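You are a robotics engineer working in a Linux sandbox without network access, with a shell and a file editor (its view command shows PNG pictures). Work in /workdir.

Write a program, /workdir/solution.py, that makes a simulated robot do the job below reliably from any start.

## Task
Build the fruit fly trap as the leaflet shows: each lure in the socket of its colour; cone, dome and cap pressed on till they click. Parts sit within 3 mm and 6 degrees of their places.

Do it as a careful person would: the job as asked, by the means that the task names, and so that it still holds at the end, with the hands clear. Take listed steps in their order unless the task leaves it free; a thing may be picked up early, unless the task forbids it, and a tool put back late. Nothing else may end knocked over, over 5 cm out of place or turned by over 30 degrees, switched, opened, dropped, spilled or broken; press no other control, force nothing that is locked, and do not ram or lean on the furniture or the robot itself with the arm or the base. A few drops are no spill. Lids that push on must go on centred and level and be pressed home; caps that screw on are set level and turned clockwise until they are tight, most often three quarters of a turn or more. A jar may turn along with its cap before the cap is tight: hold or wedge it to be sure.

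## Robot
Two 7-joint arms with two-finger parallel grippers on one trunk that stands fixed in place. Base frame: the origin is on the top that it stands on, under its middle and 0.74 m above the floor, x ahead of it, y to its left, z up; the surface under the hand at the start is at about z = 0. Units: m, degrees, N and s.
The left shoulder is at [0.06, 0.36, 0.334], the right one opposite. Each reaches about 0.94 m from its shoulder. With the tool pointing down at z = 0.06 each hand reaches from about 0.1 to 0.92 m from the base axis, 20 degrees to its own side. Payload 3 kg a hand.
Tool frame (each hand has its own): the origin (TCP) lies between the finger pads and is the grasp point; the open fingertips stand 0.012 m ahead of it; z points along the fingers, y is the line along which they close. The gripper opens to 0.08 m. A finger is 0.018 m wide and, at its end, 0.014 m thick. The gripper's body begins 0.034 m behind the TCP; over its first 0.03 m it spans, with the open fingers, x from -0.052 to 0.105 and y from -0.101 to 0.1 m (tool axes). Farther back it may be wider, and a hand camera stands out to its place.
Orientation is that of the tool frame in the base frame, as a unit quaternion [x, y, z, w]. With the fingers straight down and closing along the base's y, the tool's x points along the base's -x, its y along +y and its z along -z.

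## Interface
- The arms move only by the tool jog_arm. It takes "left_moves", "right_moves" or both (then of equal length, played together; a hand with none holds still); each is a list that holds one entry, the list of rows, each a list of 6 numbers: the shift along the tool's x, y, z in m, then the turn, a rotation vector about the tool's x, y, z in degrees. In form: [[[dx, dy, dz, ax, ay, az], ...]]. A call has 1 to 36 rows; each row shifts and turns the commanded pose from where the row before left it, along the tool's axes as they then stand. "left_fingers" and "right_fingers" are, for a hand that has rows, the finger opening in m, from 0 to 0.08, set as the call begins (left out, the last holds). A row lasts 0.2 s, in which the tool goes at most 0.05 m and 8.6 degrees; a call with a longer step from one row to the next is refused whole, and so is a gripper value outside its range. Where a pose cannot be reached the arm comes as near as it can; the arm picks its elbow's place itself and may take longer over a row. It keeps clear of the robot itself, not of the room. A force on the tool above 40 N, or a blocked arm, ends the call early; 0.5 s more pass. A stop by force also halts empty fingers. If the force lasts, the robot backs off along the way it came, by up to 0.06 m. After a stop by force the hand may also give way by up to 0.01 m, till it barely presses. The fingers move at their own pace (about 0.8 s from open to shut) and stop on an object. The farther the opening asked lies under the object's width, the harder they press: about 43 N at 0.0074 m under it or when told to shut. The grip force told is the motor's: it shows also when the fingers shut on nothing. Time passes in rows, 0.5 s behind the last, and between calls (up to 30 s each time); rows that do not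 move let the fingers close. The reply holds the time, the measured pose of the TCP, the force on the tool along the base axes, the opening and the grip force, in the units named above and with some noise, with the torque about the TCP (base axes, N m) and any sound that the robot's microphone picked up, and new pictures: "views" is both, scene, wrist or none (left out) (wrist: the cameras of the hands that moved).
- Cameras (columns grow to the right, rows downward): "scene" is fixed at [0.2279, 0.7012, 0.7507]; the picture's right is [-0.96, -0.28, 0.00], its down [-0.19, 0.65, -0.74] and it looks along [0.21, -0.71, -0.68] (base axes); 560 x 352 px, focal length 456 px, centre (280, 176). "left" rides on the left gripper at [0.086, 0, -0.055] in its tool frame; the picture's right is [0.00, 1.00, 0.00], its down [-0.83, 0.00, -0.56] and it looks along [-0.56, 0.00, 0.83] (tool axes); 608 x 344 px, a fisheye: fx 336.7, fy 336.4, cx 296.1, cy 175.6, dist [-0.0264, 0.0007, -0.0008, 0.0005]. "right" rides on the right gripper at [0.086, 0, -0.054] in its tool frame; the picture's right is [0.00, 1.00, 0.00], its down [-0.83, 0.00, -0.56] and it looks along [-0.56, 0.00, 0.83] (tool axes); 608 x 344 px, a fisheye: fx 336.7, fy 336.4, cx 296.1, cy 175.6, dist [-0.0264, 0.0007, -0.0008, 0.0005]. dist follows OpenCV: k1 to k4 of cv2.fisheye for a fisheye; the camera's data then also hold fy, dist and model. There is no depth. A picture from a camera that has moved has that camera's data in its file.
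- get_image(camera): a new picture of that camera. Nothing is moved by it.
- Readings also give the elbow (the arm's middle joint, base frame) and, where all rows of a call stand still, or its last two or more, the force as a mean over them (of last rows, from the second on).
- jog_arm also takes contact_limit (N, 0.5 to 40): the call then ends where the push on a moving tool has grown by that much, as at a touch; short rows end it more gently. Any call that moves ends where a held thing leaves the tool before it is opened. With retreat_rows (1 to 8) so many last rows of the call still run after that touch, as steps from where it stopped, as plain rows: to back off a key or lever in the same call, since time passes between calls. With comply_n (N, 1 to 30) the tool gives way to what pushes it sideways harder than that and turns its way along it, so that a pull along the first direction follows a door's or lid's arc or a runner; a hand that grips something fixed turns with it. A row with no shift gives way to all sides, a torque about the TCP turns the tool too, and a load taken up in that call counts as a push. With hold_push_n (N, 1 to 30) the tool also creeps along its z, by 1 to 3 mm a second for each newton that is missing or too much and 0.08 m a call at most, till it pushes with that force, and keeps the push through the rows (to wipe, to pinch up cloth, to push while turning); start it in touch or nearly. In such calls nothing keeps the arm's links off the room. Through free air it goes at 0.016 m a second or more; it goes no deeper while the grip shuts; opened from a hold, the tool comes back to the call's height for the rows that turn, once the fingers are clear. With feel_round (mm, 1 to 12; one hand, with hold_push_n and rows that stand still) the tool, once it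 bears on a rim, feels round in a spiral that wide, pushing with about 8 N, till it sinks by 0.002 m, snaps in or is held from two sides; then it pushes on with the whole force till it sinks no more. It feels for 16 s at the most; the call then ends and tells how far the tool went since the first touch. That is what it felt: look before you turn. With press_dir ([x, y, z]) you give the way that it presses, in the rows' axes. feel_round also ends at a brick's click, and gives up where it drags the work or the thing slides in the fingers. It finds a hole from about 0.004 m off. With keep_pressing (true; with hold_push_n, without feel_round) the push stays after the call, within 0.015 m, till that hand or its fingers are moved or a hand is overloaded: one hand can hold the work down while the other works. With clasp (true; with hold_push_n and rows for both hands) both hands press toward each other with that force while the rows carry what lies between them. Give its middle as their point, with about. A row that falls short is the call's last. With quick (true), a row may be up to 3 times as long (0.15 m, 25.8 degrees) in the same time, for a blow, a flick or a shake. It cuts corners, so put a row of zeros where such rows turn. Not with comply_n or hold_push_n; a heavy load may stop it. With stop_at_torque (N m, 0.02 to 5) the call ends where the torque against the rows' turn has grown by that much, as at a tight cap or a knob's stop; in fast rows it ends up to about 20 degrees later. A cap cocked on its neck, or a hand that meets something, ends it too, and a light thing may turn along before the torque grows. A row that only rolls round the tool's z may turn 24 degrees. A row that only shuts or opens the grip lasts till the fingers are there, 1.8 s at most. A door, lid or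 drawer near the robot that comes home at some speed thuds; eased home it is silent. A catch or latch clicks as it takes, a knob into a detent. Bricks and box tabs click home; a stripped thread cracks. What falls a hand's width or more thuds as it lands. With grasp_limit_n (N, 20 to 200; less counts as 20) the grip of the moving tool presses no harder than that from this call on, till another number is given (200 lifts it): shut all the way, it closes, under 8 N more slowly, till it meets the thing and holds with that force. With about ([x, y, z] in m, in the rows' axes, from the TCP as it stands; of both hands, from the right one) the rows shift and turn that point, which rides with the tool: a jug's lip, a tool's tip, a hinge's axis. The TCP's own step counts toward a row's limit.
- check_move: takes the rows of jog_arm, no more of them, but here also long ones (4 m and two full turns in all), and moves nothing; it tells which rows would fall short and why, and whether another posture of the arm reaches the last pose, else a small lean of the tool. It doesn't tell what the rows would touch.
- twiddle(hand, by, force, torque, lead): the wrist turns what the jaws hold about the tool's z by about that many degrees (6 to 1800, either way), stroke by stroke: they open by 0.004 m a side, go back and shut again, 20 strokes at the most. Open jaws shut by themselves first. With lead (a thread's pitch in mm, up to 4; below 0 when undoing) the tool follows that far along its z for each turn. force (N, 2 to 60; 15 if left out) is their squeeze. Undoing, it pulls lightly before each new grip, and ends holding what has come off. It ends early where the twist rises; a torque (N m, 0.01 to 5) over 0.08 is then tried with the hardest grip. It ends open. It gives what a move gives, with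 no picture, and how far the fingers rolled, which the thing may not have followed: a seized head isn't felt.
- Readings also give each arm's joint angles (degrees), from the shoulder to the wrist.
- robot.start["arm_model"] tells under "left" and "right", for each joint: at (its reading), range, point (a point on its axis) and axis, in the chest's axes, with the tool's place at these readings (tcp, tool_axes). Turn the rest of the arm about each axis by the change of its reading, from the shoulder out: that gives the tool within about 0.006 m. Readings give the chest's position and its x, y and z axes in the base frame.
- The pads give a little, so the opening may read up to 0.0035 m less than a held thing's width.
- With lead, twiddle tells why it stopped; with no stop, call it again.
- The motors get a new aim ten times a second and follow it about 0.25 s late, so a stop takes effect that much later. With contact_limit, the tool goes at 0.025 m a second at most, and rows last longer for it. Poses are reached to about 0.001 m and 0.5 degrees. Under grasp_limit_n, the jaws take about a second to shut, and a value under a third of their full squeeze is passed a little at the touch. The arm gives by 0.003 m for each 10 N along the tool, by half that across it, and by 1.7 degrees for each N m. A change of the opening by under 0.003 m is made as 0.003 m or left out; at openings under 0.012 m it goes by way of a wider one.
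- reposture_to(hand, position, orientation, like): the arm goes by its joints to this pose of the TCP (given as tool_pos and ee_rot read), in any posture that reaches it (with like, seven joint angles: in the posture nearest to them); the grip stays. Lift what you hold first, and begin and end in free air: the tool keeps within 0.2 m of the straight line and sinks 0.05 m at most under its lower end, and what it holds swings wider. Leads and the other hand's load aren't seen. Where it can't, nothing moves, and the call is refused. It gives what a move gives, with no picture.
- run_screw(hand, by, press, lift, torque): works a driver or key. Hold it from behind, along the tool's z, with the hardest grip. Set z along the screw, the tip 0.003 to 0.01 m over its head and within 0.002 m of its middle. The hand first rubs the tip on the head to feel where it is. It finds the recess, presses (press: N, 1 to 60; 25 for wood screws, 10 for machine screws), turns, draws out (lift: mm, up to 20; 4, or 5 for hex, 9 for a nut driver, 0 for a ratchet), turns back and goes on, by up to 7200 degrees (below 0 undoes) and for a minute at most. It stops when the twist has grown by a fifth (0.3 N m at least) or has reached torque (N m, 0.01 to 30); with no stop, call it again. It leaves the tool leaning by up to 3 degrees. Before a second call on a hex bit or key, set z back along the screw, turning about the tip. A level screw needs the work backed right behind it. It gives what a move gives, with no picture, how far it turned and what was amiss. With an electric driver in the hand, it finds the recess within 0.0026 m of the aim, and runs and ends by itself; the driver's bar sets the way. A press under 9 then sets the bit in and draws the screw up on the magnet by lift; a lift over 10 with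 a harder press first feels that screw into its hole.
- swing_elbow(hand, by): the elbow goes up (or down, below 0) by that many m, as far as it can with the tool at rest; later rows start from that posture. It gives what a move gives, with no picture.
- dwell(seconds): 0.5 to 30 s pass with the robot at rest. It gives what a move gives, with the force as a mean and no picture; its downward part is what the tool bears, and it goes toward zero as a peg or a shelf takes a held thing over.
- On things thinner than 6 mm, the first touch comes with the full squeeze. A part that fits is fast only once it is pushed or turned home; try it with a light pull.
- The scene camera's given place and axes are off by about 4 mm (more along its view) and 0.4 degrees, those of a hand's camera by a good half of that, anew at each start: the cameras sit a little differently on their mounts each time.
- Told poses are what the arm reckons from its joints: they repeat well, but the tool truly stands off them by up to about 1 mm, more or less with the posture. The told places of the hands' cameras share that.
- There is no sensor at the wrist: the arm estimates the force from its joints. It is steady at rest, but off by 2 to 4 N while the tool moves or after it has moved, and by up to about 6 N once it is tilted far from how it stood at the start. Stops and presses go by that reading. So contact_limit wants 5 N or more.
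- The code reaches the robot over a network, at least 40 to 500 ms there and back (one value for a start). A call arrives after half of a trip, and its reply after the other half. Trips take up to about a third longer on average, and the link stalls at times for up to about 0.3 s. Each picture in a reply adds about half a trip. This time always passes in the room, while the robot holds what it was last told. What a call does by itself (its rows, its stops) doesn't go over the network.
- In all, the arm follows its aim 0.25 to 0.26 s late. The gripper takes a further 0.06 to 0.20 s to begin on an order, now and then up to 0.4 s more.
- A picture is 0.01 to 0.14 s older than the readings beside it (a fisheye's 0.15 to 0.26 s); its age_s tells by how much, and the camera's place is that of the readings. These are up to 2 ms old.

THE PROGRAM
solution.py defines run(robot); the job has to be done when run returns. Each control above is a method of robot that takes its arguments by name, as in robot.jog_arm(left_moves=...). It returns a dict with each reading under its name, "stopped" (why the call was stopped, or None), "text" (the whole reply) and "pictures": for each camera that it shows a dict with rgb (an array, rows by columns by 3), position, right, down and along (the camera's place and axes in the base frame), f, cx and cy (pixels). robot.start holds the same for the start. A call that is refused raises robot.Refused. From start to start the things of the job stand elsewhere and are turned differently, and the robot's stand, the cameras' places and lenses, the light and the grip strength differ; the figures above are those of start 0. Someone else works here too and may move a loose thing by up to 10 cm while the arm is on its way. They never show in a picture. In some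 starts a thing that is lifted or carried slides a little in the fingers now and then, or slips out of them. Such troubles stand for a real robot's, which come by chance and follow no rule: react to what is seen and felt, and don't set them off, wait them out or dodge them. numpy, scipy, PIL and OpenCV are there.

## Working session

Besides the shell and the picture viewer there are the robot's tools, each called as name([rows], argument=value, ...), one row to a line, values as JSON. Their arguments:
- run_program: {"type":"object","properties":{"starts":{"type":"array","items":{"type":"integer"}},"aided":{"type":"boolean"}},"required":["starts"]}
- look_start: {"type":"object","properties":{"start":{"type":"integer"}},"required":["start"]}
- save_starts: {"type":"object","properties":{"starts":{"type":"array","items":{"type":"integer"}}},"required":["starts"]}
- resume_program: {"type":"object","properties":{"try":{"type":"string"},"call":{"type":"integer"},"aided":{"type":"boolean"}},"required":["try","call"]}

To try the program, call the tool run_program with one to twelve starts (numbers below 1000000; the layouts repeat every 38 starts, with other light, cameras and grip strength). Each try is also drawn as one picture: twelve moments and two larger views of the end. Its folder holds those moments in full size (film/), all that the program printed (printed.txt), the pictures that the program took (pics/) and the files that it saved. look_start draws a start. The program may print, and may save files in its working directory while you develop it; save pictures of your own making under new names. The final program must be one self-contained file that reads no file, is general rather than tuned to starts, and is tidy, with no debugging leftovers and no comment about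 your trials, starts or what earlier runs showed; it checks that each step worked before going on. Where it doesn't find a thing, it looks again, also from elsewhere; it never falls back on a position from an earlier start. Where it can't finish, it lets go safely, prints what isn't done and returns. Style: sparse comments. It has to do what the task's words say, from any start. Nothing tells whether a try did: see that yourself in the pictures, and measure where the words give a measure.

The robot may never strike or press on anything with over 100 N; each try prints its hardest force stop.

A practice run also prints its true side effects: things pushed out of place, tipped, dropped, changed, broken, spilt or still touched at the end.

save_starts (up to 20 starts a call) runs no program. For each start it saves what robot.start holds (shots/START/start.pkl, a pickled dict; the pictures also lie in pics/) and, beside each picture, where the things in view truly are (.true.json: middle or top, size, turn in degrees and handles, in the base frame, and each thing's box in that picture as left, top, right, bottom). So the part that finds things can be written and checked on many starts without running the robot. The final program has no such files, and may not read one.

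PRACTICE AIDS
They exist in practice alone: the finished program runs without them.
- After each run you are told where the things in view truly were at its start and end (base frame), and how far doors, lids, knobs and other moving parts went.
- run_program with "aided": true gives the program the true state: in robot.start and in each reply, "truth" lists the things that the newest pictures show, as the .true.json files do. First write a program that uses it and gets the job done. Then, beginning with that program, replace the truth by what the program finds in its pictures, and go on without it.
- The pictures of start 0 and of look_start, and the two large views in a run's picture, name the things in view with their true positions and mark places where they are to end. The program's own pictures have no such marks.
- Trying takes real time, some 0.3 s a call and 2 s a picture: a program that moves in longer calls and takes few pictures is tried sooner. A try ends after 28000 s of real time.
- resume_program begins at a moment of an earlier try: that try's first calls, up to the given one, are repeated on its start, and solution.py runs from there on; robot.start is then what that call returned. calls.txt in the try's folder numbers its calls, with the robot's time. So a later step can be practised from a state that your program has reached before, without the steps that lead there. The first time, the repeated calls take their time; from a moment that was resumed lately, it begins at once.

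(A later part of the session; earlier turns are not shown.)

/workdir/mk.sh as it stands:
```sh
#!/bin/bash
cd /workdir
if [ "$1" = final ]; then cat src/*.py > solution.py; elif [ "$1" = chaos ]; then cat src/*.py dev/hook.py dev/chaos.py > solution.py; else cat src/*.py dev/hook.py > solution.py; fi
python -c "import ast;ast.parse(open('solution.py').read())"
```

```bash
cd /workdir && cat src/f_fit.py src/g_arms.py
```

```text
# ---------------------------------------------------------------- fitting parts to pictures

SOCKET_RING = (.01015, .0232)
BOWL_RIM = (.0608, .0467)
MOUNT_PLAY = np.array([.0015, .0015, .002, .003, .003, .003])
# The twists (shift, turn), each one spread long, by which a fit may move a part.
ON_TABLE = np.diag([.01, .01, 0, 0, 0, .2])
JUST_GRASPED = np.diag([.002, .002, 0, .02, .02, .02])
IN_SEAT = np.diag([.0007, .0007, .005, 0, 0, 0])
ANYWHERE = np.diag([.005, .005, .005, .1, .1, .1])


def silhouette(name, pose, eye):
    """Points on the part's outer contour as seen from the eye, and the way out of it at each."""
    frame, outline = frame_about(pose.axis), OUTLINE[name]
    c = frame.T @ (eye - pose.foot)
    off_axis = max(np.hypot(c[0], c[1]), 1e-6)
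    corners = np.vstack([outline[0] * [0, 1], outline, outline[-1] * [0, 1]])
    sides = np.diff(corners, axis=0)
    normals = unit(sides[:, ::-1] * [1, -1])
    gap = .0015 + outline[:, 0].max() / 25
    around = np.linspace(-np.pi, np.pi, int(2 * np.pi * outline[:, 0].max() / gap), endpoint=False)
    bias = dot(normals, [0, c[2]] - corners[:-1])
    facing = normals[:, :1] * off_axis * np.cos(around) + bias[:, None] > 0
    rims, steps = np.nonzero(facing[:-1] != facing[1:])
    marks = [(*outline[i], around[j], 0, 0, 1, *(normals[i] + normals[i + 1]))
             for i, j in zip(rims, steps) if j % round(outline[:, 0].max() / outline[i, 0]) == 0]
    for i in range(1, len(outline)):
        if abs(bias[i]) < abs(normals[i, 0]) * off_axis:
            angle, count = np.arccos(-bias[i] / (normals[i, 0] * off_axis)), int(norm(sides[i]) / gap)
            marks += [(*(corners[i] + sides[i] * (k + .5) / count), sign * angle, *sides[i], 0, *normals[i])
                      for k in range(count) for sign in (-1, 1)]
    r, z, angle, along_r, along_z, along_rim, out_r, out_z = np.array(marks).T[..., None]
    angle = angle + np.arctan2(c[1], c[0])
    radial = np.hstack([np.cos(angle), np.sin(angle), 0 * angle])
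    X = r * radial + z * UP
    ray = unit(X - c)
    out = unit(np.cross(ray, along_r * radial + along_z * UP + along_rim * np.cross(UP, radial)))
    out *= np.sign(dot(out, out_r * radial + out_z * UP))[:, None]
    line = (X + .0004 * out)[:, None] + ray[:, None] * (np.linspace(-1, 1, 61) ** 3 * 2 * outline.max())[:, None]
    outer = (norm(line[..., :2]) > np.interp(line[..., 2], outline[:, 1], outline[:, 0], 0, 0)).all(1)
    return pose.foot + X[outer] @ frame.T, out[outer] @ frame.T


def ring_points(centre, axis, radius, eye):
    angle = np.linspace(0, 2 * np.pi, 30 + int(radius * 700), endpoint=False)
    radial = np.column_stack([np.cos(angle), np.sin(angle), 0 * angle]) @ frame_about(axis).T
    X = centre + radius * radial
    return X, unit(np.cross(X - eye, np.cross(axis, radial)))


def shifted(rows, by):
    return np.take(rows, np.clip(np.arange(rows.shape[1]) + by, 0, rows.shape[1] - 1), 1)


def search_lines(view, X, out, colour, reach, ring_width=None):
    """Looks across the contour (or ring) at each point: pixels to the match, whether it shows, whether found."""
    pixel = norm(X - view.p) / view.focal[0]
    steps = np.arange(-reach - 5, reach + 6)
    uv, clear = view.find(X[:, None] + (pixel[:, None] * steps)[..., None] * out[:, None],
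                          colour if ring_width is None else None)
    value = view.read(IN_SHADOW.get(colour, colour), uv)
    if ring_width is None:
        fall = sum(shifted(value, -k) - shifted(value, k) for k in (2, 3, 4)) / 3
        rgb = view.read("tone", uv)
        peak = norm(shifted(rgb, 1) - shifted(rgb, -1))
        strength = np.minimum(fall, 1)
    else:
        half = int(np.clip(np.median(ring_width / pixel) * .6 + 2, 2, 6))
        peak = gaussian_filter1d(value, half * .45, axis=1)
        strength = value - np.maximum(shifted(value, half), shifted(value, -half))
    usable = clear & shifted(clear, 2) & shifted(clear, -2) & (np.abs(steps) <= reach)
    merit = usable * (strength > .25) * np.sqrt(np.abs(strength)) * np.abs(peak) / (1 + (steps / reach) ** 2)
    rows, best = np.arange(len(X)), np.clip(merit.argmax(1), 1, len(steps) - 2)
    before, top, after = (peak[rows, best + k] for k in (-1, 0, 1))
    fine = np.clip((after - before) / (2 * np.maximum(2 * top - before - after, 1e-6)), -1, 1)
    return steps[best] + fine, usable[:, reach + 5], merit[rows, best] > 0


def match(view, name, pose, reach):
    """Model points, their normals, the pixels to their match, whether they have one, and how much they count."""
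    features = [] if name == RIM else [(*silhouette(name, pose, view.p), COLOUR[name], None)]
    if name == BOWL and reach < 8:
        features += [(*ring_points(socket(pose, lure) + SOCKET_RING[1] * pose.axis, pose.axis, SOCKET_RING[0], view.p),
                      lure, .003) for lure in LURES]
    if name in (BOWL, TRAP) and reach < 8 or name == RIM:
        features.append((*ring_points(pose.at(BOWL_RIM[1]), pose.axis, BOWL_RIM[0], view.p),
                         BOWL if name == BOWL else RIM, .0025))
    found = []
    for X, out, colour, ring_width in features:
        offset, shows, hit = search_lines(view, X, out, colour, reach, ring_width)
        counts = np.where(shows, 1.0, .1) if len(found) == 0 else shows * hit * 1.0
        found.append((X, out, offset, shows & hit, counts))
    return [np.concatenate(column) for column in zip(*found)]


@dataclass
class Fit:
    pose: Pose
    score: float  # share of the visible contour that the pictures bear out


def moved(pose, twist, pivot):
    R = Rotation.from_rotvec(twist[3:]).as_matrix()
    return Pose(pivot + twist[:3] + R @ (pose.foot - pivot), R @ pose.axis, pose.yaw + np.degrees(twist[5]), pose.propped)


def pull_on(view, name, pose, pivot, reach):
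    """Weighted equations for a twist of the part and of the camera, and the quality of each match."""
    X, out, offset, hit, counts = match(view, name, pose, reach)
    scale = (view.focal[0] / norm(X - view.p))[:, None]
    part = np.hstack([out, np.cross(X - pivot, out)]) * scale
    camera = -np.hstack([out @ view.R, np.cross(X - view.p, out) @ view.R]) * scale
    weight = hit / (1 + (offset / (reach / 4)) ** 2) / 1.5
    return part * weight[:, None], camera * weight[:, None], offset * weight, np.column_stack(
        [hit / (1 + (offset / 2) ** 2), counts])


def refine(views, name, start, freedom=ON_TABLE, pivot=None, reaches=(14, 10, 7, 5, 4, 4)):
    """Moves the part until its contour lies on the edges in the pictures."""
    pivot = middle(name, start) if pivot is None else pivot
    pose, amount, quality = start, np.zeros(6), []
    for reach in reaches:
        J, _, miss, quality = map(np.concatenate, zip(*(pull_on(view, name, pose, pivot, reach) for view in views)))
        J = J @ freedom.T
        amount += np.linalg.solve(J.T @ J + np.eye(6), J.T @ miss - amount)
        pose = moved(start, amount @ freedom, pivot)
    borne_out, points = quality.sum(0)
    return Fit(pose, borne_out / (points + 5))


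def refine_held(view, name, pose, p, R):
    """Where the part is in the fingers at p, R: as it was grasped, slid along its axis or tipped as well."""
    closing, across = R[:, 1], np.cross(R[:, 1], pose.axis)
    best = Fit(pose, .25)
    for side, slide, tip, doubt in ((.0004, .0002, .03, 0), (.0004, .005, .03, .12), (.002, .005, .15, .22)):
        freedom = block_diag([side * across, .001 * closing, slide * pose.axis], [tip * closing, .01 * across, 0 * UP])
        fit = refine([view], name, pose, freedom, p, (30, 20, 14, 10, 7, 5, 4) if doubt else (8, 6, 4, 4))
        best = max(best, replace(fit, score=fit.score - doubt), key=lambda f: f.score)
    return best


def calibrate(views, parts, shade, rounds=4):
    """Finds how the cameras sit on their mounts, from several views of the same parts."""
    mounts = list({id(view.mount): view.mount for view in views}.values())
    spread = np.concatenate([np.diag(ON_TABLE)] * len(parts) + [MOUNT_PLAY] * len(mounts))
    for reach in np.linspace(8, 4, rounds).astype(int):
        H, g = np.eye(len(spread)), -np.r_[np.zeros(6 * len(parts)), np.concatenate([m / MOUNT_PLAY for m in mounts])]
        for i, (name, pose) in enumerate(parts.items()):
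            for view in shade(views, name):
                part, camera, miss, _ = pull_on(view, name, pose, middle(name, pose), reach)
                j = len(parts) + [mount is view.mount for mount in mounts].index(True)
                slots = np.r_[6 * i:6 * i + 6, 6 * j:6 * j + 6]
                J = np.hstack([part, camera]) * spread[slots]
                H[np.ix_(slots, slots)] += J.T @ J
                g[slots] += J.T @ miss
        steps = (np.linalg.solve(H, g) * spread).reshape(-1, 6)
        for (name, pose), step in zip(list(parts.items()), steps):
            parts[name] = moved(pose, step, middle(name, pose))
        for mount, step in zip(mounts, steps[len(parts):]):
            mount += step
    return parts


# ---------------------------------------------------------------- searching

TABLE = (-.12, .74, -.8, .84)
CAP_LOOP = np.array([.052, .055])  # where the cap's axis passes through its loop
LEAFLET_HALF_WIDTH, LEAFLET_LEAN, RACK_HEIGHT = .21, 35, .024


def grid(area, step, height=0.0):
    x, y = np.meshgrid(np.arange(area[0], area[1], step), np.arange(area[2], area[3], step), indexing="ij")
    return np.stack([x, y, np.full_like(x, height)], -1)


def square(spot, reach):
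    return spot[0] - reach, spot[0] + reach, spot[1] - reach, spot[1] + reach


def peaks(points, score, apart, least, most):
    found, score = [], score.copy()
    while len(found) < most and score.max() > least:
        found.append(points[np.unravel_index(score.argmax(), score.shape)])
        score[norm(points - found[-1]) < apart] = 0
    return found


def best_views(views, spot, most=5):
    showing = [view for view in views if view.find((spot + .02 * CIRCLE[::4])[None], None)[1].any()]
    return sorted(showing, key=lambda view: norm(view.p - spot))[:most]


def core_points(name, pose):
    outline = OUTLINE[name]
    heights = np.linspace(.1, .9, 4) * outline[-1, 1]
    ring = CIRCLE[::4] @ frame_about(pose.axis).T
    return np.vstack([pose.at(z) + .75 * np.interp(z, outline[:, 1], outline[:, 0]) * ring for z in heights])


def bowl_turn(views, bowl):
    yaws = np.arange(0, 360, 5.0)
    rings = {lure: np.array([socket(replace(bowl, yaw=yaw), lure) for yaw in yaws])[:, None]
             + SOCKET_RING[0] * CIRCLE + SOCKET_RING[1] * UP for lure in LURES}
    return yaws[sum(vote(views, COLOUR[lure], rings[lure]).mean(1) for lure in LURES).argmax()]


def seek(views, name, area=TABLE):
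    """The best fit of the part anywhere in the area, in any way that it can rest."""
    radius, height = OUTLINE[name].max(0)
    step = max(.004, radius / 5)
    points = grid(area, step, min(radius, height / 2))
    votes = vote(views, COLOUR[name], points)
    blobs = gaussian_filter(votes, .5 * radius / step) - gaussian_filter(votes, 2 * radius / step + 2)
    blobs *= np.minimum(1, gaussian_filter(vote(views, "wood", points), 2 * radius / step + 2) / .35) ** 2
    best = Fit(resting(name, (0, 0)), 0.0)
    for spot in peaks(points, blobs, 2 * radius + .02, max(.1, blobs.max() * .4), 4):
        near, guesses = best_views(views, spot), []
        if not near:
            continue
        shifts = grid(square((0, 0), .025 + height / (1 + len(near))), step * .8).reshape(-1, 3)
        for lean in LEANS[name]:
            for heading in np.arange(0, 360, 22.5) if lean % 180 else [0]:
                pose = resting(name, spot, lean, heading)
                cover = vote(near, COLOUR[name], core_points(name, pose) + shifts[:, None]).mean(1)
                pose.foot += shifts[cover > cover.max() - .02].mean(0)
                guesses.append((cover.max() + (lean == 0), pose))
        for _, pose in sorted(guesses, key=lambda guess: -guess[0])[:8 if height > 2 * radius else None]:
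            if name == BOWL:
                pose = refine(near, name, pose, reaches=(24, 16, 10, 8)).pose
                pose.yaw = bowl_turn(near, pose)
            fit = refine(near, name, pose)
            if name == CAP:
                at_loop, at_mouth = vote(near, "green", fit.pose.at(np.array([CAP_LOOP, height - CAP_LOOP])[..., None])).mean(1)
                fit.score += .12 * (at_loop - at_mouth)
            best = max(best, fit, key=lambda f: f.score + .03 * f.pose.axis[2])
            if best.score > .8 and lean_of(best.pose) < 1:
                return best
        if best.score > .75:
            break
    return best


def seek_propped(views, name, area):
    """The best fit of a part that rests on something else, at any height and lean."""
    radius, height = OUTLINE[name].max(0)
    step = max(.005, radius / 5)
    points = np.stack([grid(area, step, z) for z in np.arange(radius, .16 + height / 2, step)])
    blobs = gaussian_filter(vote(views, COLOUR[name], points), .7 * radius / step)
    offsets = np.linspace(-1, 1, 7) * (height / 5 + .004)
    shifts = np.stack(np.meshgrid(offsets, offsets, offsets), -1).reshape(-1, 3)
    axes = [turn(UP, 137.5 * i) @ [np.sqrt(1 - z * z), 0, z] for i, z in enumerate(np.linspace(1, -1, 90))]
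    best = Fit(resting(name, (0, 0)), 0.0)
    for spot in peaks(points, blobs, radius + height / 2, max(.15, blobs.max() * .7), 2):
        near, guesses = best_views(views, spot), []
        for axis in axes if near else []:
            pose = Pose(spot - axis * height / 2, axis, propped=True)
            cover = vote(near, COLOUR[name], core_points(name, pose) + shifts[:, None]).mean(1)
            pose.foot += shifts[cover > cover.max() - .02].mean(0)
            guesses.append((cover.max() + .03 * axis[2], pose))
        fits = [refine(near, name, pose, ANYWHERE, reaches=(20, 12, 7))
                for _, pose in sorted(guesses, key=lambda guess: -guess[0])[:12]]
        for fit in sorted(fits, key=lambda f: -f.score)[:3]:
            for pose in (fit.pose, flipped(name, fit.pose)):
                best = max(best, refine(near, name, pose, ANYWHERE), key=lambda f: f.score)
    return best


def find_leaflet(views):
    """Boxes for the leaflet's stand, found by its pale foot edge and the bare table before and beside it."""
    step = .005
    points = grid(TABLE, step, .004)
    pale, wood = vote(views, "pale", points) ** 3, vote(views, "wood", points)
    offsets = grid(square((0, 0), .2501), step)
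    best = (0.0, None, None)
    for heading in np.arange(-45, 46, 1.5):
        back, along, _ = np.moveaxis(offsets @ turn(UP, heading), -1, 0)
        width = np.abs(along) - LEAFLET_HALF_WIDTH
        strips = [(pale, (back > 0) & (back < .025) & (width < 0)), (wood, (back < 0) & (back > -.025) & (width < 0)),
                  (1 - pale, (back > 0) & (back < .015) & (width > 0) & (width < .025))]
        score = np.prod([cv2.filter2D(votes, -1, strip / strip.sum()) for votes, strip in strips], 0)
        spot = np.unravel_index(score.argmax(), score.shape)
        best = max(best, (score[spot], points[spot] * [1, 1, 0], heading), key=lambda b: b[0])
    score, foot, heading = best
    if score < .1:
        return []
    flat = turn(UP, heading)
    face = flat @ turn([0, 1, 0], LEAFLET_LEAN)
    return [box(foot + face @ [.012, 0, .161], [.015, LEAFLET_HALF_WIDTH + .004, .166], face),
            box(foot + flat @ [.1, 0, 0], [.1, LEAFLET_HALF_WIDTH + .006, .004], flat),
            box(foot + flat @ [.15, 0, .045], [.05, LEAFLET_HALF_WIDTH + .004, .045], flat),
            box(foot + flat @ [.175, 0, .11], [.025, LEAFLET_HALF_WIDTH + .004, .11], flat)]


def find_racks(views, parts):
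    """Boxes for the wooden blocks on the table: a dark hole in a top that is lighter than the table."""
    step = .003
    points = grid((.05, .7, -.7, .75), step, RACK_HEIGHT)
    light, wood = (vote(views, colour, points) for colour in ("light", "wood"))
    offsets = grid(square((0, 0), .0361), step)
    radius, forward = norm(offsets), np.abs(offsets[..., 0])
    hole, top, table = radius < .006, (radius > .0125) & (radius < .019), (forward > .027) & (radius < .036)
    hole, top, table, wooden = (cv2.filter2D(votes, -1, zone / zone.sum())
                                for votes, zone in ((light, hole), (light, top), (light, table), (wood, top)))
    score = np.minimum((top - hole) / 3, top - table) * (wooden > .7)
    for name, pose in parts.items():
        score[norm((points - middle(name, pose))[..., :2]) < OUTLINE[name][:, 0].max() + .012] = 0
    return [box(spot * [1, 1, .5], half) for spot in peaks(points, score, .035, .1, 6)
            for half in ([.023, .026, RACK_HEIGHT / 2 + .002], [.013, .045, .002])]


# ---------------------------------------------------------------- the robot

FEET = np.array([(*SHOULDER[:2] * MIRROR[hand][:2], z, r) for hand in HANDS for z, r in ((.03, .074), (.1, .062))]
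                + [(0, 0, z, .05) for z in (.03, .07)] + [(*POST.at(t), .02) for t in np.arange(0, .5, .025)])
GIVE = 0.0003  # m that the arm yields for each N along the tool


def other(hand):
    return HANDS[hand == "left"]


class Arms:
    """The robot's controls in terms of base-frame poses."""

    def __init__(self, robot):
        self.robot, self.reading = robot, robot.start
        self.mounts = {hand: np.zeros(6) for hand in HANDS}
        self.sounds, self.dropped = [], False

    def note(self, reading):
        self.reading = reading
        self.sounds += [line for line in reading["text"].splitlines() if line.startswith("heard")]
        self.dropped |= "left the tool" in reading["text"]
        return bool(reading["stopped"]) or "out of reach" in reading["text"]

    def posture(self, hand):
        return np.radians(READING_SIGN * np.array(self.reading[hand + "_joint angles"]) + READING_ZERO)

    def pose(self, hand):
        return np.array(self.reading[hand + "_tool_pos"]), Rotation.from_quat(self.reading[hand + "_ee_rot"]).as_matrix()

    def opening(self, hand):
        return self.reading[hand + "_grip_width"]

    def force(self, hand):
        return np.array(self.reading.get(hand + "_mean force", self.reading[hand + "_ft_force"]))

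    def jog(self, hand, shift=np.zeros(3), R=None, step=.025, rest=0, fingers=None, **options):
        """Moves the tool straight by the shift while it turns to R; tells whether it was stopped early."""
        start = self.pose(hand)[1]
        twist = np.zeros(3) if R is None else Rotation.from_matrix(start.T @ R).as_rotvec()
        count = min(36 - rest, int(np.ceil(max(norm(shift) / step, np.degrees(norm(twist)) / 5))))
        rows = [np.r_[shift @ start @ Rotation.from_rotvec(twist * i / count).as_matrix(), np.degrees(twist)] / count
                for i in range(count)] + [np.zeros(6)] * max(rest, count == 0)
        if fingers is not None:
            options[hand + "_fingers"] = float(np.clip(fingers, 0, .08))
        return self.note(self.robot.jog_arm(**{hand + "_moves": [np.array(rows).tolist()]}, **options))

    def move(self, hand, p, R=None, **options):
        return self.jog(hand, p - self.pose(hand)[0], R, **options)

    def can_reach(self, hand, *poses):
        """Whether the arm can go straight from pose to pose."""
        poses = [self.pose(hand), *poses]
        rows = [[*(p - start) @ axes, *Rotation.from_matrix(axes.T @ R).as_rotvec(degrees=True)]
                for (start, axes), (p, R) in zip(poses, poses[1:])]
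        return "fall short" not in self.robot.check_move(**{hand + "_moves": [np.array(rows).tolist()]})["text"]

    def hop(self, hand, q, splits=2):
        """Goes to the posture by the joints, in shorter steps if need be; tells whether it got there."""
        (p,), (R,) = tool_pose(hand, q)
        try:
            return not self.note(self.robot.reposture_to(
                hand=hand, position=p.tolist(), orientation=Rotation.from_matrix(R).as_quat().tolist(),
                like=((np.degrees(q) - READING_ZERO) * READING_SIGN).tolist()))
        except self.robot.Refused:
            steps = np.linspace(self.posture(hand), q, 4)[1:]
            return splits > 0 and all(self.hop(hand, step, splits - 1) for step in steps)

    def look(self, hand, **options):
        self.jog(hand, rest=2, views="wrist", **options)
        centres, radii = robot_spheres(other(hand), self.posture(other(hand)), .08)
        own = LINK_OF <= 4
        spheres = (np.vstack([centres, link_centres(hand, self.posture(hand))[0][own], FEET[:, :3]]),
                   np.r_[radii, LINK_BALLS[own, 3], FEET[:, 3]])
        return View(self.reading["pictures"][hand], self.mounts[hand], spheres,
                    finger_points(*self.pose(hand), self.opening(hand)))
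```

```bash
cd /workdir && cat src/h_bench.py src/i_job.py
```

```text
# ---------------------------------------------------------------- what is on the table

ORDER = (CONE, *LURES, DOME, CAGE, WICK, CAP)
CLICKING = (CONE, DOME, CAP)
CLEAR_FIT, PROPPED_FIT, FAIR_FIT = 0.6, 0.53, 0.45
# Until the table has been seen, all that may stand on it.
UNSEEN = [box([.62, 0, .13], [.22, .8, .14]), box([.4, 0, .06], [.5, .8, .06])]


class Bench:
    """Where the parts are, kept up to date from the pictures."""

    def __init__(self):
        self.loose, self.seated, self.boxes, self.leaflet = {}, [], UNSEEN, []

    def base(self):
        return TRAP if DOME in self.seated else BOWL

    def seat(self, name):
        return seat_of(name, self.loose[self.base()])

    def mark_seated(self, name):
        self.loose.pop(name, None)
        self.seated.append(name)
        if name == DOME:
            self.loose[TRAP] = self.loose.pop(BOWL)

    def things(self, *without):
        showing = [name for name in self.seated if DOME not in self.seated or SEAT[name] > SEAT[DOME]]
        things = {**self.loose, **{name: self.seat(name) for name in showing}}
        return {name: pose for name, pose in things.items() if name not in without}

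    def shade(self, views, name, held=(), bare=False):
        """Marks in the views what other things hide."""
        things = [] if bare else [*self.things(name).items(), *held]
        clouds = [box_points(*b) for b in self.leaflet] + [cloud for thing in things for cloud in part_points(*thing)]
        for view in views:
            view.shade(clouds)
        return views

    def nearest(self, views, name):
        return self.shade(best_views(views, middle(name, self.loose[name]), 8), name)

    def survey(self, views):
        """Finds all that stands on the table, and how the cameras sit."""
        self.leaflet = find_leaflet(views)
        for names, rounds in (((BOWL, DOME, CAP, CAGE, WICK, RED, BLUE), 4), ((CONE, WHITE), 2)):
            for name in names:
                fit = seek(self.shade(views, name), name)
                if fit.score > .3:
                    self.loose[name] = fit.pose
            calibrate(views, self.loose, self.nearest, rounds)
        self.boxes = self.leaflet + find_racks(self.shade(views, None), self.loose)
        for name in list(self.loose):
            if refine(self.nearest(views, name), name, self.loose[name], reaches=(4,)).score < FAIR_FIT:
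                del self.loose[name]

    def confirm(self, name, views, held=()):
        """Finds the part again at or near its last place; tells whether it was found."""
        last, veiled = self.loose[name], DOME in dict(held)
        self.shade(views, name, () if veiled else held, last.propped)
        fit = refine(views, RIM if veiled else name, last, ANYWHERE if last.propped else ON_TABLE)
        if fit.score < CLEAR_FIT or name in (CAP, CONE) and lean_of(last) > 45:
            found = seek(self.shade(views, name, held), name, square(middle(name, last), .14))
            if found.score > fit.score + .1:
                fit = found
        if fit.score < FAIR_FIT:
            return False
        self.loose[name] = fit.pose
        return True

    def locate(self, name, views):
        """Finds a lost part on the table, in its seat or caught on the trap; tells whether it was found."""
        fit = seek(self.shade(views, name), name)
        found = fit.score > CLEAR_FIT
        if not found and name in ORDER and self.base() in self.loose:
            near = best_views(views, self.seat(name).foot)
            if len(near) > 2:
                self.confirm(self.base(), near)
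                if name not in CLICKING and self.sits(name, near):
                    self.mark_seated(name)
                    return True
                fit = seek_propped(self.shade(near, name, bare=True), name, square(self.loose[self.base()].foot, .12))
                found = fit.score > PROPPED_FIT
        if found:
            self.loose[name] = fit.pose
        return found

    def sits(self, name, views):
        """Whether the views show the part down in its seat."""
        seat, (radius, height) = self.seat(name), OUTLINE[name][-1]
        for view in views:
            view.shade([])
        fit = refine(views, name, seat, IN_SEAT, reaches=(10, 7, 5, 4))
        if fit.score > FAIR_FIT:
            rays = unit(seat.at(height) - [view.p for view in views])
            return norm(np.cross(rays, fit.pose.foot - seat.foot)).max() < .004
        return vote(views, COLOUR[name], (seat.at(height) + .8 * radius * CIRCLE)[None]).mean() > .4

    def follow_others(self, view, name):
        """Notices other parts in the view that are no longer where they were."""
        for part, pose in list(self.loose.items()):
            X = core_points(part, pose)[None]
            if part != name and self.shade([view], part)[0].find(X, COLOUR[part])[1].mean() > .9:
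                if vote([view], "wood", X).mean() > .5:
                    found = seek([view], part, square(middle(part, pose), .14))
                    if found.score > CLEAR_FIT:
                        self.loose[part] = found.pose


# ---------------------------------------------------------------- the job

# Tool poses (x, y, yaw, pitch) from which the right hand sees its half of the table.
SURVEY = [(.30, -.16, -70, -10), (.30, -.56, -60, -12), (.37, -.36, 0, -8), (.32, -.06, 0, -8),
          (.36, -.1, 170, -10), (.40, -.36, -170, -10), (.34, -.56, 130, -10)]
SURVEY_HEIGHT, SEARCH_HEIGHT = 0.34, 0.26
LET_GO = {**dict.fromkeys(ORDER, 0.0), CAGE: .0075, WICK: .0105}  # how far above its seat the fingers leave a part
CAUGHT = {**dict.fromkeys(ORDER, .009), CONE: .006, DOME: .0055, CAP: .012, CAGE: .02, WICK: .02}  # stopped higher, it is on an edge
PROBES = [np.zeros(3)] + [radius * turn(UP, angle)[:, 0]
                          for radius, step in ((.0015, 60), (.003, 30)) for angle in range(0, 360, step)]
TOUCH = 7  # N
LURE_HEAD = 0.0152  # a narrower grip is on a lure's shaft


class Stuck(Exception):
    """The job cannot be finished."""


class Setback(Exception):
    """A step went wrong and has to be planned anew."""


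class Job:
    def __init__(self, robot):
        self.arms, self.bench, self.rng = Arms(robot), Bench(), np.random.default_rng(0)
        self.hand = None  # the hand at work; the other one is parked
        self.name, self.grip = None, None  # what it holds, and how
        self.shunned = {hand: [] for hand in HANDS}
        self.last_seen, self.shifted = {}, []

    # Moving about

    def obstacles(self, hand, *without, parked=False):
        posture = PARKED if parked else self.arms.posture(other(hand))
        return Obstacles(self.bench.things(*without), self.bench.boxes, robot_spheres(other(hand), posture, .08),
                         self.shunned[hand])

    def surroundings(self, name):
        return {hand: self.obstacles(hand, name, parked=True) for hand in HANDS}

    def load(self):
        return load_spheres(self.name, self.grip.held) if self.grip else None

    def held(self):
        return self.grip.held.into_base(*self.arms.pose(self.hand))

    def check_hold(self):
        if self.grip and (self.arms.dropped or abs(self.arms.opening(self.hand) - self.grip.width) > .006):
            self.grip = None
            raise Setback(f"the {self.name} left the fingers")
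        if self.grip:
            self.last_seen[self.name] = self.held().foot

    def travel(self, goal, hand=None):
        hand, barred = hand or self.hand, []
        for _ in range(6):
            start = self.arms.posture(hand)
            route = find_route(hand, self.obstacles(hand), start, goal, self.arms.opening(hand), self.load(),
                               self.rng, barred)
            for q in route or []:
                arrived = self.arms.hop(hand, q)
                self.check_hold()
                if not arrived:
                    barred.append((start, q))
                    break
                start = q
            else:
                if route:
                    return
        raise Setback(f"the {hand} arm found no way")

    def use(self, hand):
        if self.hand not in (hand, None):
            self.travel(PARKED)
        self.hand = hand

    # Looking

    def view_from(self, p, R):
        near = self.arms.posture(self.hand)[None]
        obstacles = self.obstacles(self.hand)
        (q,), (cost,) = best_postures(self.hand, obstacles, p[None], R[None], near, load=self.load())
        if cost > 25 or obstacles.hand_gap(p[None], R[None], .08, self.load())[0] < .02:
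            return []
        self.travel(q)
        return [self.arms.look(self.hand, fingers=.08)]

    def sweep(self, hand, twist=0):
        self.use(hand)
        side = MIRROR[hand][1]
        return [view for x, y, yaw, pitch in SURVEY for view in self.view_from(
            np.array([x, y * side, SURVEY_HEIGHT]), hand_down(yaw * side + twist, pitch))]

    def survey(self):
        for hand in HANDS:
            self.arms.jog(hand, max(0, SURVEY_HEIGHT + .02 - self.arms.pose(hand)[0][2]) * UP, step=.04)
        self.travel(PARKED, "right")
        self.bench.survey(self.sweep("left") + self.sweep("right"))

    def outlook(self, spot):
        """Yields views of the spot from all sides, then of the whole table."""
        if spot is not None:
            for hand in (self.hand, other(self.hand)):
                self.use(hand)
                across = self.arms.pose(hand)[1][:, 1]
                for twist in (0, 60, 120, -60, -120, 180):
                    R = hand_down(np.degrees(np.arctan2(-across[0], across[1])) + twist)
                    p = np.array([*spot[:2], SEARCH_HEIGHT]) + .08 * R[:, 0]
                    p[0] = np.clip(p[0], .2, .5)
                    yield self.view_from(p, R)
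        for twist in (0, 45, -45):
            for hand in (self.hand, other(self.hand)):
                yield self.sweep(hand, twist)

    def search(self, name, spot=None):
        p, R = self.arms.pose(self.hand)
        if p[2] < .2 and self.obstacles(self.hand).hand_gap(p[None] + LIFT * UP, R[None], .03)[0] > .005:
            self.arms.jog(self.hand, LIFT * UP)
        views = []
        for more in self.outlook(spot):
            views += more
            if more and len(views) > 1 and self.bench.locate(name, views):
                return
        raise Stuck(f"the {name} is nowhere to be seen")

    def sight(self, name, view):
        """Updates a part's place from the view, or searches for it; tells whether it was where it should be."""
        last, holding = self.bench.loose[name], bool(self.grip)
        if self.bench.confirm(name, [view], [(self.name, self.held())] if holding else []):
            pose = self.bench.loose[name]
            return norm(pose.foot - last.foot) < .008 and angle_between(pose.axis, last.axis) < 10
        if holding:
            self.put_away()
        self.search(name, last.foot)
        if holding:
            raise Setback(f"the {name} was not to be seen")
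        return False

    def check_grip(self):
        """Measures how the held part sits in the fingers; returns the view."""
        view = self.arms.look(self.hand)
        self.check_hold()
        view.shade([])
        tool = self.arms.pose(self.hand)
        self.grip.held = refine_held(view, self.name, self.held(), *tool).pose.into_tool(*tool)
        return view

    # Handling

    def pick(self, name, take):
        """Grasps and lifts the part; tells whether it was still where the plan has it."""
        self.use(take.hand)
        hand, arms, bench, grip = self.hand, self.arms, self.bench, take.grip
        bench.loose[name] = take.pose
        self.travel(take.behind)
        view = arms.look(hand, fingers=take.opening)
        if not self.sight(name, view):
            return False
        bench.follow_others(view, name)
        pose = bench.loose[name]
        p, R = grip.tool_near(pose, take.R)
        depths = [p - short * R[:, 2] for short in ((0, .004, .008) if abs(grip.held.axis[2]) < .9 else (0,))]
        goal = next((at for at in depths if arms.can_reach(hand, (at, R), (at + LIFT * UP, R))), None)
        if goal is not None and not arms.move(hand, p - .04 * R[:, 2], R):
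            if arms.move(hand, goal, step=.005, contact_limit=TOUCH + 1):
                arms.jog(hand, .0015 * UP)
        if goal is None or norm(arms.pose(hand)[0] - goal) > .004:
            self.shunned[hand].append((p, R))
            arms.move(hand, p - HOVER * R[:, 2])
            raise Setback(f"the hand did not get down to the {name}")
        arms.jog(hand, rest=5, fingers=0, grasp_limit_n=25 if name == WICK else 200)
        view = arms.look(hand)
        if abs(arms.opening(hand) - grip.width) > .005:
            self.shunned[hand].append((p, R))
            self.let_go(take.opening)
            raise Setback(f"the fingers missed the {name}")
        if name in LURES and arms.opening(hand) < LURE_HEAD < grip.width - .001 < .02:
            bench.loose[name] = flipped(name, pose)
            self.let_go(take.opening)
            raise Setback(f"the {name} is the other way round")
        view.shade([])
        pose = refine([view], name, bench.loose.pop(name), JUST_GRASPED, pose.foot, (10, 7, 5, 4, 4)).pose
        self.name, self.grip, arms.dropped = name, Grip(pose.into_tool(*arms.pose(hand)), arms.opening(hand)), False
        self.last_seen[name] = pose.foot
        arms.jog(hand, LIFT * UP, step=.015)
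        self.check_hold()
        return True

    def let_go(self, opening):
        self.grip = None
        self.arms.jog(self.hand, rest=3, fingers=opening)
        self.arms.jog(self.hand, -HOVER * self.arms.pose(self.hand)[1][:, 2], step=.015)

    def way_to(self, poses, height, margin):
        way, = reaches(self.hand, self.obstacles(self.hand), [self.grip], poses, height, margin,
                       near=self.arms.posture(self.hand))
        return way

    def line_up(self, pose):
        self.arms.move(self.hand, *self.grip.tool_near(pose, self.arms.pose(self.hand)[1]), step=.015)

    def steer(self, foot, step=.005):
        """Moves the held part's foot there unless it touches something; tells whether it did."""
        return self.arms.jog(self.hand, foot - self.held().foot, step=step, rest=2, contact_limit=TOUCH)

    def set_down(self, pose):
        name = self.name
        way = self.way_to([raised(pose, .004)], LIFT / 2, RELEASE_MARGIN)
        if way.hand is None:
            raise Setback(f"the hand cannot set the {name} down there")
        self.travel(way.above)
        self.check_grip()
        self.line_up(raised(pose, .012))
        self.steer(pose.foot - .002 * UP, .0015)
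        self.check_hold()
        self.bench.loose[name] = pose if lean_of(pose) > 50 else resting(name, middle(name, pose))
        self.let_go(self.grip.width + PICK_MARGIN)
        self.sight(name, self.arms.look(self.hand))

    def put_away(self):
        """Leaves the held part on a free spot of the table."""
        way = plan_leave(self.name, self.grip, self.hand, self.obstacles(self.hand), [spot for _, spot in self.shifted],
                         self.arms.posture(self.hand))
        if way.hand is None:
            raise Stuck(f"there is no room to set the {self.name} down")
        self.set_down(way.pose)

    def make_room(self, name):
        """Shifts a part that cannot be fitted from where it is, or else a neighbour that is in the way."""
        loose, before = self.bench.loose, [part for part, _ in self.shifted]
        apart = {part: norm(middle(part, loose[part]) - middle(name, loose[name])) for part in loose if part in ORDER}
        for part in sorted(apart, key=lambda part: apart[part] + before.count(part)):
            take = plan_shift(part, loose[part], self.surroundings(part)) if apart[part] < .16 else Reach()
            if take.hand:
                self.shifted.append((part, middle(part, loose[part])))
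                return self.pick(part, take) and self.put_away()
        raise Stuck(f"no hand can get at the {name}")

    # Fitting a part

    def over_seat(self, height):
        return raised(self.bench.seat(self.name), height - SEAT[self.name])

    def above_seat(self):
        return self.held().foot[2] - SEAT[self.name]

    def aim(self):
        """Brings the held part right over its seat, by sight of both."""
        name, arms = self.name, self.arms
        for _ in range(5):
            seat = self.over_seat(SEAT[name] + LET_GO[name] + .004)
            way = self.way_to([seat], OVER[name] - SEAT[name], RELEASE_MARGIN)
            if way.hand is None:
                raise Setback(f"the hand cannot bring the {name} to its seat")
            self.travel(way.above)
            before = self.held()
            if self.sight(self.bench.base(), self.check_grip()) and norm(self.held().foot - before.foot) < .005:
                down = self.grip.tool_near(self.over_seat(SEAT[name]), arms.pose(self.hand)[1])
                if arms.can_reach(self.hand, down):
                    return self.line_up(self.over_seat(OVER[name]))
                self.shunned[self.hand].append(down)
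        raise Setback(f"the {name} could not be lined up with its seat")

    def probe(self, offset):
        """Lowers the part gently, a little off the aim; tells whether it got past the mouth of its seat."""
        name = self.name
        for gap in (.01, .006, .003):
            self.steer(self.over_seat(MOUTH[name] + gap).foot + offset)
        self.steer(self.over_seat(SEAT[name] + LET_GO[name]).foot + offset, .002)
        self.check_hold()
        if self.above_seat() < CAUGHT[name]:
            return True
        self.arms.jog(self.hand, max(.004, MOUTH[name] + .01 - self.held().foot[2]) * UP, step=.005)
        return False

    def clicked(self):
        return any("snap" in sound or "click" in sound for sound in self.arms.sounds)

    def press(self, idle):
        """Pushes harder step by step until the part clicks or is down; tells whether it may be let go."""
        name, arms = self.name, self.arms
        for _ in range(28):
            home = self.clicked() if name in CLICKING else self.above_seat() < LET_GO[name] + .0015
            if home or arms.force(self.hand)[2] - idle > (35 if name in CLICKING else 12) or self.above_seat() < -.004:
                break
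            if arms.jog(self.hand, -.0015 * UP, rest=2):
                break
        arms.jog(self.hand, max(0, arms.force(self.hand)[2] - idle) * GIVE * UP, rest=2)
        self.check_hold()
        return name not in CLICKING or self.clicked()

    def insert(self):
        name, arms, bench = self.name, self.arms, self.bench
        for count in (1, 7, len(PROBES)):
            self.aim()
            arms.sounds.clear()
            idle = arms.force(self.hand)[2]
            if any(self.probe(offset) for offset in PROBES[:count]) and self.press(idle):
                break
            arms.jog(self.hand, (OVER[name] - self.held().foot[2]) * UP, step=.01)
        else:
            self.shunned[self.hand].append(self.grip.tool_near(bench.seat(name), arms.pose(self.hand)[1]))
            raise Setback(f"the {name} did not go home")
        bench.mark_seated(name)
        self.let_go(self.grip.width + RELEASE_MARGIN)
        view = arms.look(self.hand)
        self.sight(bench.base(), view)
        if name not in CLICKING and not bench.sits(name, [view]):
            bench.seated.remove(name)
            raise Setback(f"the {name} does not sit in its place")

    def advance(self, name):
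        """Takes the part one step closer to its seat."""
        bench = self.bench
        if self.grip:
            self.put_away()
        for part in (bench.base(), *ORDER):
            if part not in bench.loose and part not in bench.seated:
                return self.search(part, self.last_seen.get(part))
        seat = raised(bench.seat(name), LET_GO[name] + .004)
        cost, take, leave = plan_move(name, bench.loose[name], seat, OVER[name] - SEAT[name], self.surroundings(name))
        if not np.isfinite(cost):
            self.make_room(name)
        elif self.pick(name, take):
            self.set_down(leave.pose) if leave else self.insert()

    def build(self):
        self.survey()
        for name in ORDER:
            for _ in range(30):
                try:
                    self.advance(name)
                except Setback as setback:
                    print(f"Trying again: {setback}.")
                if name in self.bench.seated:
                    break
            else:
                raise Stuck(f"the {name} could not be fitted")

    def finish(self):
        """Sets down what is still held and takes the hand away."""
        with suppress(Setback, Stuck):
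            if self.grip:
                self.put_away()
        if self.grip:
            self.steer(self.held().foot * [1, 1, 0])
            self.let_go(self.grip.width + PICK_MARGIN)
        with suppress(Setback):
            self.travel(PARKED, self.hand or "right")


def run(robot):
    job = Job(robot)
    try:
        job.build()
    except (Setback, Stuck) as reason:
        missing = [name for name in ORDER if name not in job.bench.seated]
        print(f"Not fitted: {', '.join(missing)}, because {reason}.")
    job.finish()
```

```bash
cd /workdir && cat dev/hook.py dev/chaos.py dev/sum.py dev/mc.py; ls; ls runs 2>/dev/null | tail; nproc
```

```text
# ---- development logging
import pickle, time as _time
_NAMES = {'trap bowl':'bowl','black entry cone':'cone','clear dome':'dome','green wick cage':'cage','pink wick':'wick','green hanger cap':'cap','red lure':'red lure','white lure':'white lure','blue lure':'blue lure'}
_T={}; _S={'n':0,'pics':[],'tag':'','job':None}
def _pitch(g): return 'E' if abs(g.held.axis[1])>.9 else round(np.degrees(np.arctan2(g.held.axis[0],-g.held.axis[2])))
def _mm(v): return np.round(np.array(v)*1000,1).tolist()
_print=print; _F=open('log.txt','w')
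def print(*a): _print(*a); _print(*a,file=_F,flush=True)
def _log(*a): _print('[%d %.0f]'%(_S['n'],_S['job'].arms.reading['time']),*a,file=_F,flush=True)
_note=Arms.note
def note(self,r):
    _S['n']+=1
    for t in r.get('truth') or []:
        n=_NAMES.get(t['name'])
        if n:
            o=_T.get(n); _T[n]=t
            if o and norm(np.array(o['centre'])-t['centre'])>.004 and n!=_S['job'].name: _log('   TRUTH moved',n,o['centre'],t['centre'],t['tilt'])
    x=_note(self,r)
    j=_S['job']
    if j.grip and j.name in _T and any(_NAMES.get(t['name'])==j.name for t in r.get('truth') or []):
        p,R=self.pose(j.hand); c=R.T@(np.array(_T[j.name]['centre'])-p)
        if _S.get('c') is None: _S['c']=c; _S['t0']=r['time']
        elif norm(c-_S['c'])>.003: _log('   SLIDE',j.name,_S['tag'],'after %.1f s'%(r['time']-_S['t0']),_mm(c-_S['c']),'w',self.opening(j.hand)); _S['c']=c
    elif not j.grip: _S['c']=None
    extra=[(l[:16] if 'as much as was asked' in l else l[:220]) for l in r['text'].split('\n') if not l.startswith(('left_','right_','chest','time','left joints','right joints','stops so far')) and 'picture' not in l and l.strip()]
    extra=[l for l in extra if not l.startswith(('stopped in row','heard: snap')) or 'left the' in l]
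    st=[l for l in r['text'].split('\n') if l.startswith('stops so far')]
    if st and st!=_S.get('st'): _S['st']=st; _log('   FORCE STOP',_S['tag'],[l[:150] for l in r['text'].split('\n') if 'stop' in l or 'force' in l or 'width' in l])
    if extra: _log('   ..',extra)
    if r.get('pictures'):
        j=_S['job']
        for h,pic in r['pictures'].items():
            _S['pics'].append(dict(n=_S['n'],tag=_S['tag'],cam=h,pic={**pic,'rgb':cv2.imencode('.png',pic['rgb'])[1]},read={k:v for k,v in r.items() if k!='pictures'},mount=self.mounts[h].copy(),name=j.name,
               held=(j.grip.held.foot,j.grip.held.axis) if j.grip else None,loose={n:(p.foot,p.axis,p.yaw) for n,p in j.bench.loose.items()},seated=list(j.bench.seated)))
    return x
Arms.note=note
def _err(n,pose):
    t=_T.get(BOWL if n==TRAP else n)
    if not t: return ''
    c=pose.at(t['size'][2]/2 if t['tilt']<5 else BULK[n][-1][3]/2)
    return 'err %s tilt %d/%.1f'%(_mm(c-t['centre']),t['tilt'],angle_between(pose.axis,UP))+(' yaw %.1f'%((pose.yaw-t['yaw']+180)%360-180) if n==BOWL else '')
def _wrap(cls,f,after=None,before=None):
    g=getattr(cls,f)
    def w(self,*a,**k):
        old=_S['tag']
        if cls is Job: _S['tag']=f
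        if before: before(self,*a)
        try: r=g(self,*a,**k)
        finally: _S['tag']=old
        if after: after(self,r,*a)
        return r
    setattr(cls,f,w)
_refine=refine
def refine(v,n,*a,**k):
    f=_refine(v,n,*a,**k); _S['score']=f.score; return f
_seek=seek
def seek(v,n,*a,**k):
    f=_seek(v,n,*a,**k)
    if _S['tag']!='survey': _log('   seek',n,len(v),'%.2f'%f.score,f.pose.foot.round(3),f.pose.axis.round(2),_err(n,f.pose))
    return f
_sp=seek_propped
def seek_propped(v,n,*a,**k):
    f=_sp(v,n,*a,**k); _log('   propped',n,len(v),'%.2f'%f.score,f.pose.foot.round(3),f.pose.axis.round(2),_err(n,f.pose)); return f
_wrap(Job,'survey',lambda j,r:_log('survey',{h:_mm(m) for h,m in j.arms.mounts.items()},'boxes',len(j.bench.boxes),'missing',[n for n in (BOWL,)+ORDER if n not in j.bench.loose],'; '.join(n+' '+_err(n,p) for n,p in j.bench.loose.items() if _T.get(n) and norm(middle(n,p)[:2]-_T[n]['centre'][:2])>.002)))
_wrap(Bench,'confirm',lambda b,r,n,*a:_log('  confirm',n,r,'%.2f'%_S['score'],b.loose[n].foot.round(4),_err(n,b.loose[n])))
_wrap(Job,'pick',before=lambda j,n,t:_log('=== pick',n,t.hand,'pitch %s cost %.1f'%(_pitch(t.grip),t.cost),'lean %.0f'%lean_of(t.pose),'at',middle(n,t.pose).round(3)))
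_rh=refine_held
def refine_held(v,n,pose,p,R):
    f=_rh(v,n,pose,p,R); j=_S['job']
    _log('  held w %.1f'%(j.arms.opening(j.hand)*1000),_err(n,pose),'| seen %.2f'%f.score,'d',_mm(f.pose.foot-pose.foot),'%.1f'%angle_between(f.pose.axis,pose.axis),_err(n,f.pose))
    return f
_wrap(Bench,'sits',lambda b,r,n,*a:r or _log('  NOT SITTING',n,'%.2f'%_S['score']))
_wrap(Job,'search',before=lambda j,n,*a:_log('search',n))
_wrap(Job,'set_down',before=lambda j,p,*a:_log('set_down',p.foot.round(3),p.axis.round(2)))
_wrap(Job,'aim'); _wrap(Job,'insert',lambda j,r:_log('  done',j.name,[(_T[n]['centre'],_T[n]['tilt'],_T[n]['foot_top_z']) for n in (j.name,BOWL) if n in _T]))
_jog=Arms.jog
_S['trace']=[]
def jog(self,hand,*a,**k):
    r=_jog(self,hand,*a,**k); j=_S['job']
    if j.grip and _S['tag'] in('probe','press'): _S['trace'].append('%.1f%s F%.0f%s'%(j.above_seat()*1000,_mm((j.held().foot-j.bench.seat(j.name).foot)[:2]),self.force(hand)[2],'!'*r))
    return r
Arms.jog=jog
def _tr(k):
    def f(j,r,*a): _log('    ',k,r,' '.join(_S['trace']).replace(', ',',')); _S['trace'].clear()
    return f
_wrap(Job,'probe',_tr('probe')); _wrap(Job,'press',_tr('press'))
_hop=Arms.hop
def hop(self,hand,q,splits=2):
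    if splits<2: _log('   split hop',splits)
    r=_hop(self,hand,q,splits)
    if not r: _log('   hop failed',splits)
    return r
Arms.hop=hop
_cr=Arms.can_reach
def can_reach(self,*a):
    r=_cr(self,*a); _S['n']+=1
    if not r: _log('   CANNOT REACH')
    return r
Arms.can_reach=can_reach
_init=Job.__init__
def init(self,robot): _init(self,robot); _S['job']=self
Job.__init__=init
_run=run
def run(robot):
    try: _run(robot)
    finally:
        for d in _S['pics']: pass
        pickle.dump(_S['pics'],open('pics.pkl','wb')); _log('end cpu %.0f'%_time.process_time())


# ---- practice only: let parts fall over the bowl to exercise the recovery
_aim=Job.aim
def aim(self):
    if 'rng' not in _S:
        _S['rng']=r=np.random.default_rng(int(abs(self.arms.robot.start['pictures']['scene']['position'][0])*1e6))
        _S['victims']=[ORDER[i] for i in r.choice(8,2,replace=False)]
    _aim(self)
    if self.name in _S['victims']:
        r=_S['rng']; _S['victims'].remove(self.name)
        d=turn(UP,r.uniform(0,360))[:,0]*r.uniform(0,.06)+UP*r.uniform(.01,.04)
        self.arms.jog(self.hand,UP*d[2]); self.arms.jog(self.hand,d*[1,1,0])
        _log('CHAOS',self.name,d.round(3))
        self.arms.jog(self.hand,rest=3,fingers=self.grip.width+.008); self.arms.dropped=True; self.check_hold()
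Job.aim=aim
import sys,glob,re
for f in sorted(glob.glob('/workdir/runs/%s_*/log.txt'%sys.argv[1])):
    print('#####',f.split('/')[-2])
    for l in open(f):
        l=l.rstrip()
        if any(k in l for k in ('Trying','Not fitted','search','seek','propped','set_down','NOT SIT','CANNOT','hop f','split','.. [','SLIDE','TRUTH','probe False','press False','end cpu','done wick','CHAOS','FORCE')) or ('=== pick' in l and 'lean 0' not in l) or ('confirm' in l and 'False' in l) or ('survey' in l and 'missing []' not in l): print(l[:190])
exec(open('/workdir/dev/load.py').read())
from tplan import layout
import time
def surface(name,pose):
    o=np.vstack([OUTLINE[name]]+[[(.003,.057)]]*(name==CAP)); t=np.linspace(0,len(o)-1,len(o)*4)
    r=np.interp(t,np.arange(len(o)),o[:,0]); z=np.interp(t,np.arange(len(o)),o[:,1])
    ring=CIRCLE@frame_about(pose.axis).T
    return (pose.foot+z[:,None,None]*pose.axis+r[:,None,None]*ring).reshape(-1,3)
def obst(P,B,n): return {h:Obstacles({m:p for m,p in P.items() if m!=n},B,robot_spheres(HANDS[h=='left'],PARKED,.08)) for h in HANDS}
def true_gap(P,B,n,pose):
    X=surface(n,pose); g=[1]
    for m,p in P.items():
        if m==n: continue
        if m in (BOWL,TRAP): g.append((norm((X-p.foot)[:,:2])-np.interp(X[:,2],[0,.04],[.0618,.068])).min())
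        else: g.append(ring_distance(X,p,BULK[m]).min()-1e-4)
    for c,h,R in B: g.append(norm(np.maximum(np.abs((X-c)@R)-(h-.003),0)).min()-1e-4)
    for h in HANDS: g.append((norm((X-SHOULDER*MIRROR[h])[:,:2])-.08).min())
    g.append((norm(X[:,:2])-.052).min())
    return min(g)
def scene(seed):
    rng=np.random.default_rng(seed)
    while True:
        s=int(rng.integers(38)); P,B=layout(s)
        if all(n in P for n in PARTS) and B: break
    B=list(B)
    for n in (1,3):
        while True:
            c=np.array([rng.uniform(.15,.5),rng.uniform(-.5,.5),.012])
            if all(norm(c-p.foot)>.07+OUTLINE[m][:,0].max()+.015*n for m,p in P.items()) and min(norm(c-b[0]) for b in B)>.15: break
        B.append(box(c,[.023,.012+.014*n,.014]))
    k=int(rng.choice([0,1,2,3,4,5,6,7],p=[.14,.14,.14,.14,.02,.14,.14,.14])); name=ORDER[k]; bowl=P[BOWL]
    for n in ORDER[:k]: P[n]=seat_of(n,bowl)
    if k>4:
        for n in (BOWL,CONE,DOME)+LURES: del P[n]
        P[TRAP]=bowl
    home=P[name].foot
    while True:
        f=0 if rng.random()<.6 else rng.random(); spot=home+(bowl.foot-home)*f+rng.normal(0,.025,3)
        leans=LEANS[name][1:]; lean=rng.choice(leans,p={CONE:[.88,.12],CAGE:[.85,.15],DOME:[1,0],CAP:[.6,.4]}.get(name,[1.]))
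        hd=rng.uniform(0,360); pose=resting(name,spot,lean,hd)
        if true_gap(P,B,name,pose)>0: break
    if name in LURES+(WICK,CAP):
        d=turn(UP,hd+90)[:,0]*.002
        for _ in range(int(rng.exponential(25))):
            nxt=replace(pose,foot=pose.foot+d)
            if true_gap(P,B,name,nxt)<0: break
            pose=nxt
    P[name]=pose
    return s,name,P,B,bowl
def pitch(g): return 'E' if abs(g.held.axis[1])>.9 else round(np.degrees(np.arctan2(g.held.axis[0],-g.held.axis[2])))
def settle(name,pose): return resting(name,middle(name,pose)) if lean_of(pose)<50 else pose
def solve(seed):
    s,name,P,B,bowl=scene(seed); t=time.time(); g=true_gap(P,B,name,P[name])
    txt='%d L%d %s lean %d at %s gap %.0f:'%(seed,s,name,lean_of(P[name]),middle(name,P[name])[:2].round(2),g*1000)
    seat=raised(seat_of(name,bowl),LET_GO[name]+.004); ok=False; moved_=[]; taken=[]
    for k in range(8):
        c,take,leave=plan_move(name,P[name],seat,OVER[name]-SEAT[name],obst(P,B,name))
        if np.isfinite(c):
            txt+=' %s%s:%.0f'%(take.hand[0],pitch(take.grip),c)
            if leave is None: ok=True; break
            P[name]=settle(name,leave.pose); txt+='>%d'%lean_of(leave.pose); continue
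        near=sorted((n for n in P if n in ORDER[ORDER.index(name):] and norm(middle(n,P[n])-middle(name,P[name]))<.16),key=lambda n:norm(middle(n,P[n])-middle(name,P[name]))+moved_.count(n))
        for n in near:
            take=plan_shift(n,P[n],obst(P,B,n))
            if take.hand: break
        else: break
        moved_.append(n); taken.append(middle(n,P[n]))
        w=plan_leave(n,take.grip,take.hand,obst(P,B,n)[take.hand],taken)
        if not w.hand: txt+=' NOWHERE'; break
        P[n]=settle(n,w.pose); txt+=' [%s %s%s:%.0f>%d]'%(n if n!=name else 'shift',take.hand[0],pitch(take.grip),take.cost,lean_of(w.pose))
    return txt+(' OK' if ok else ' FAIL')+' %.0fs'%(time.time()-t)
if __name__=='__main__':
    for seed in range(int(sys.argv[1]),int(sys.argv[2])): print(solve(seed),flush=True)
dev
mk.sh
montage.py
pics
runs
shots
solution.py
src
start0
tab.py
022_start34
022_start35
023_start0
023_start13
023_start2
023_start3
023_start36
023_start37
023_start5
023_start9
2
```

```bash
cd /workdir && ./mk.sh
```

```text
(no output)
```

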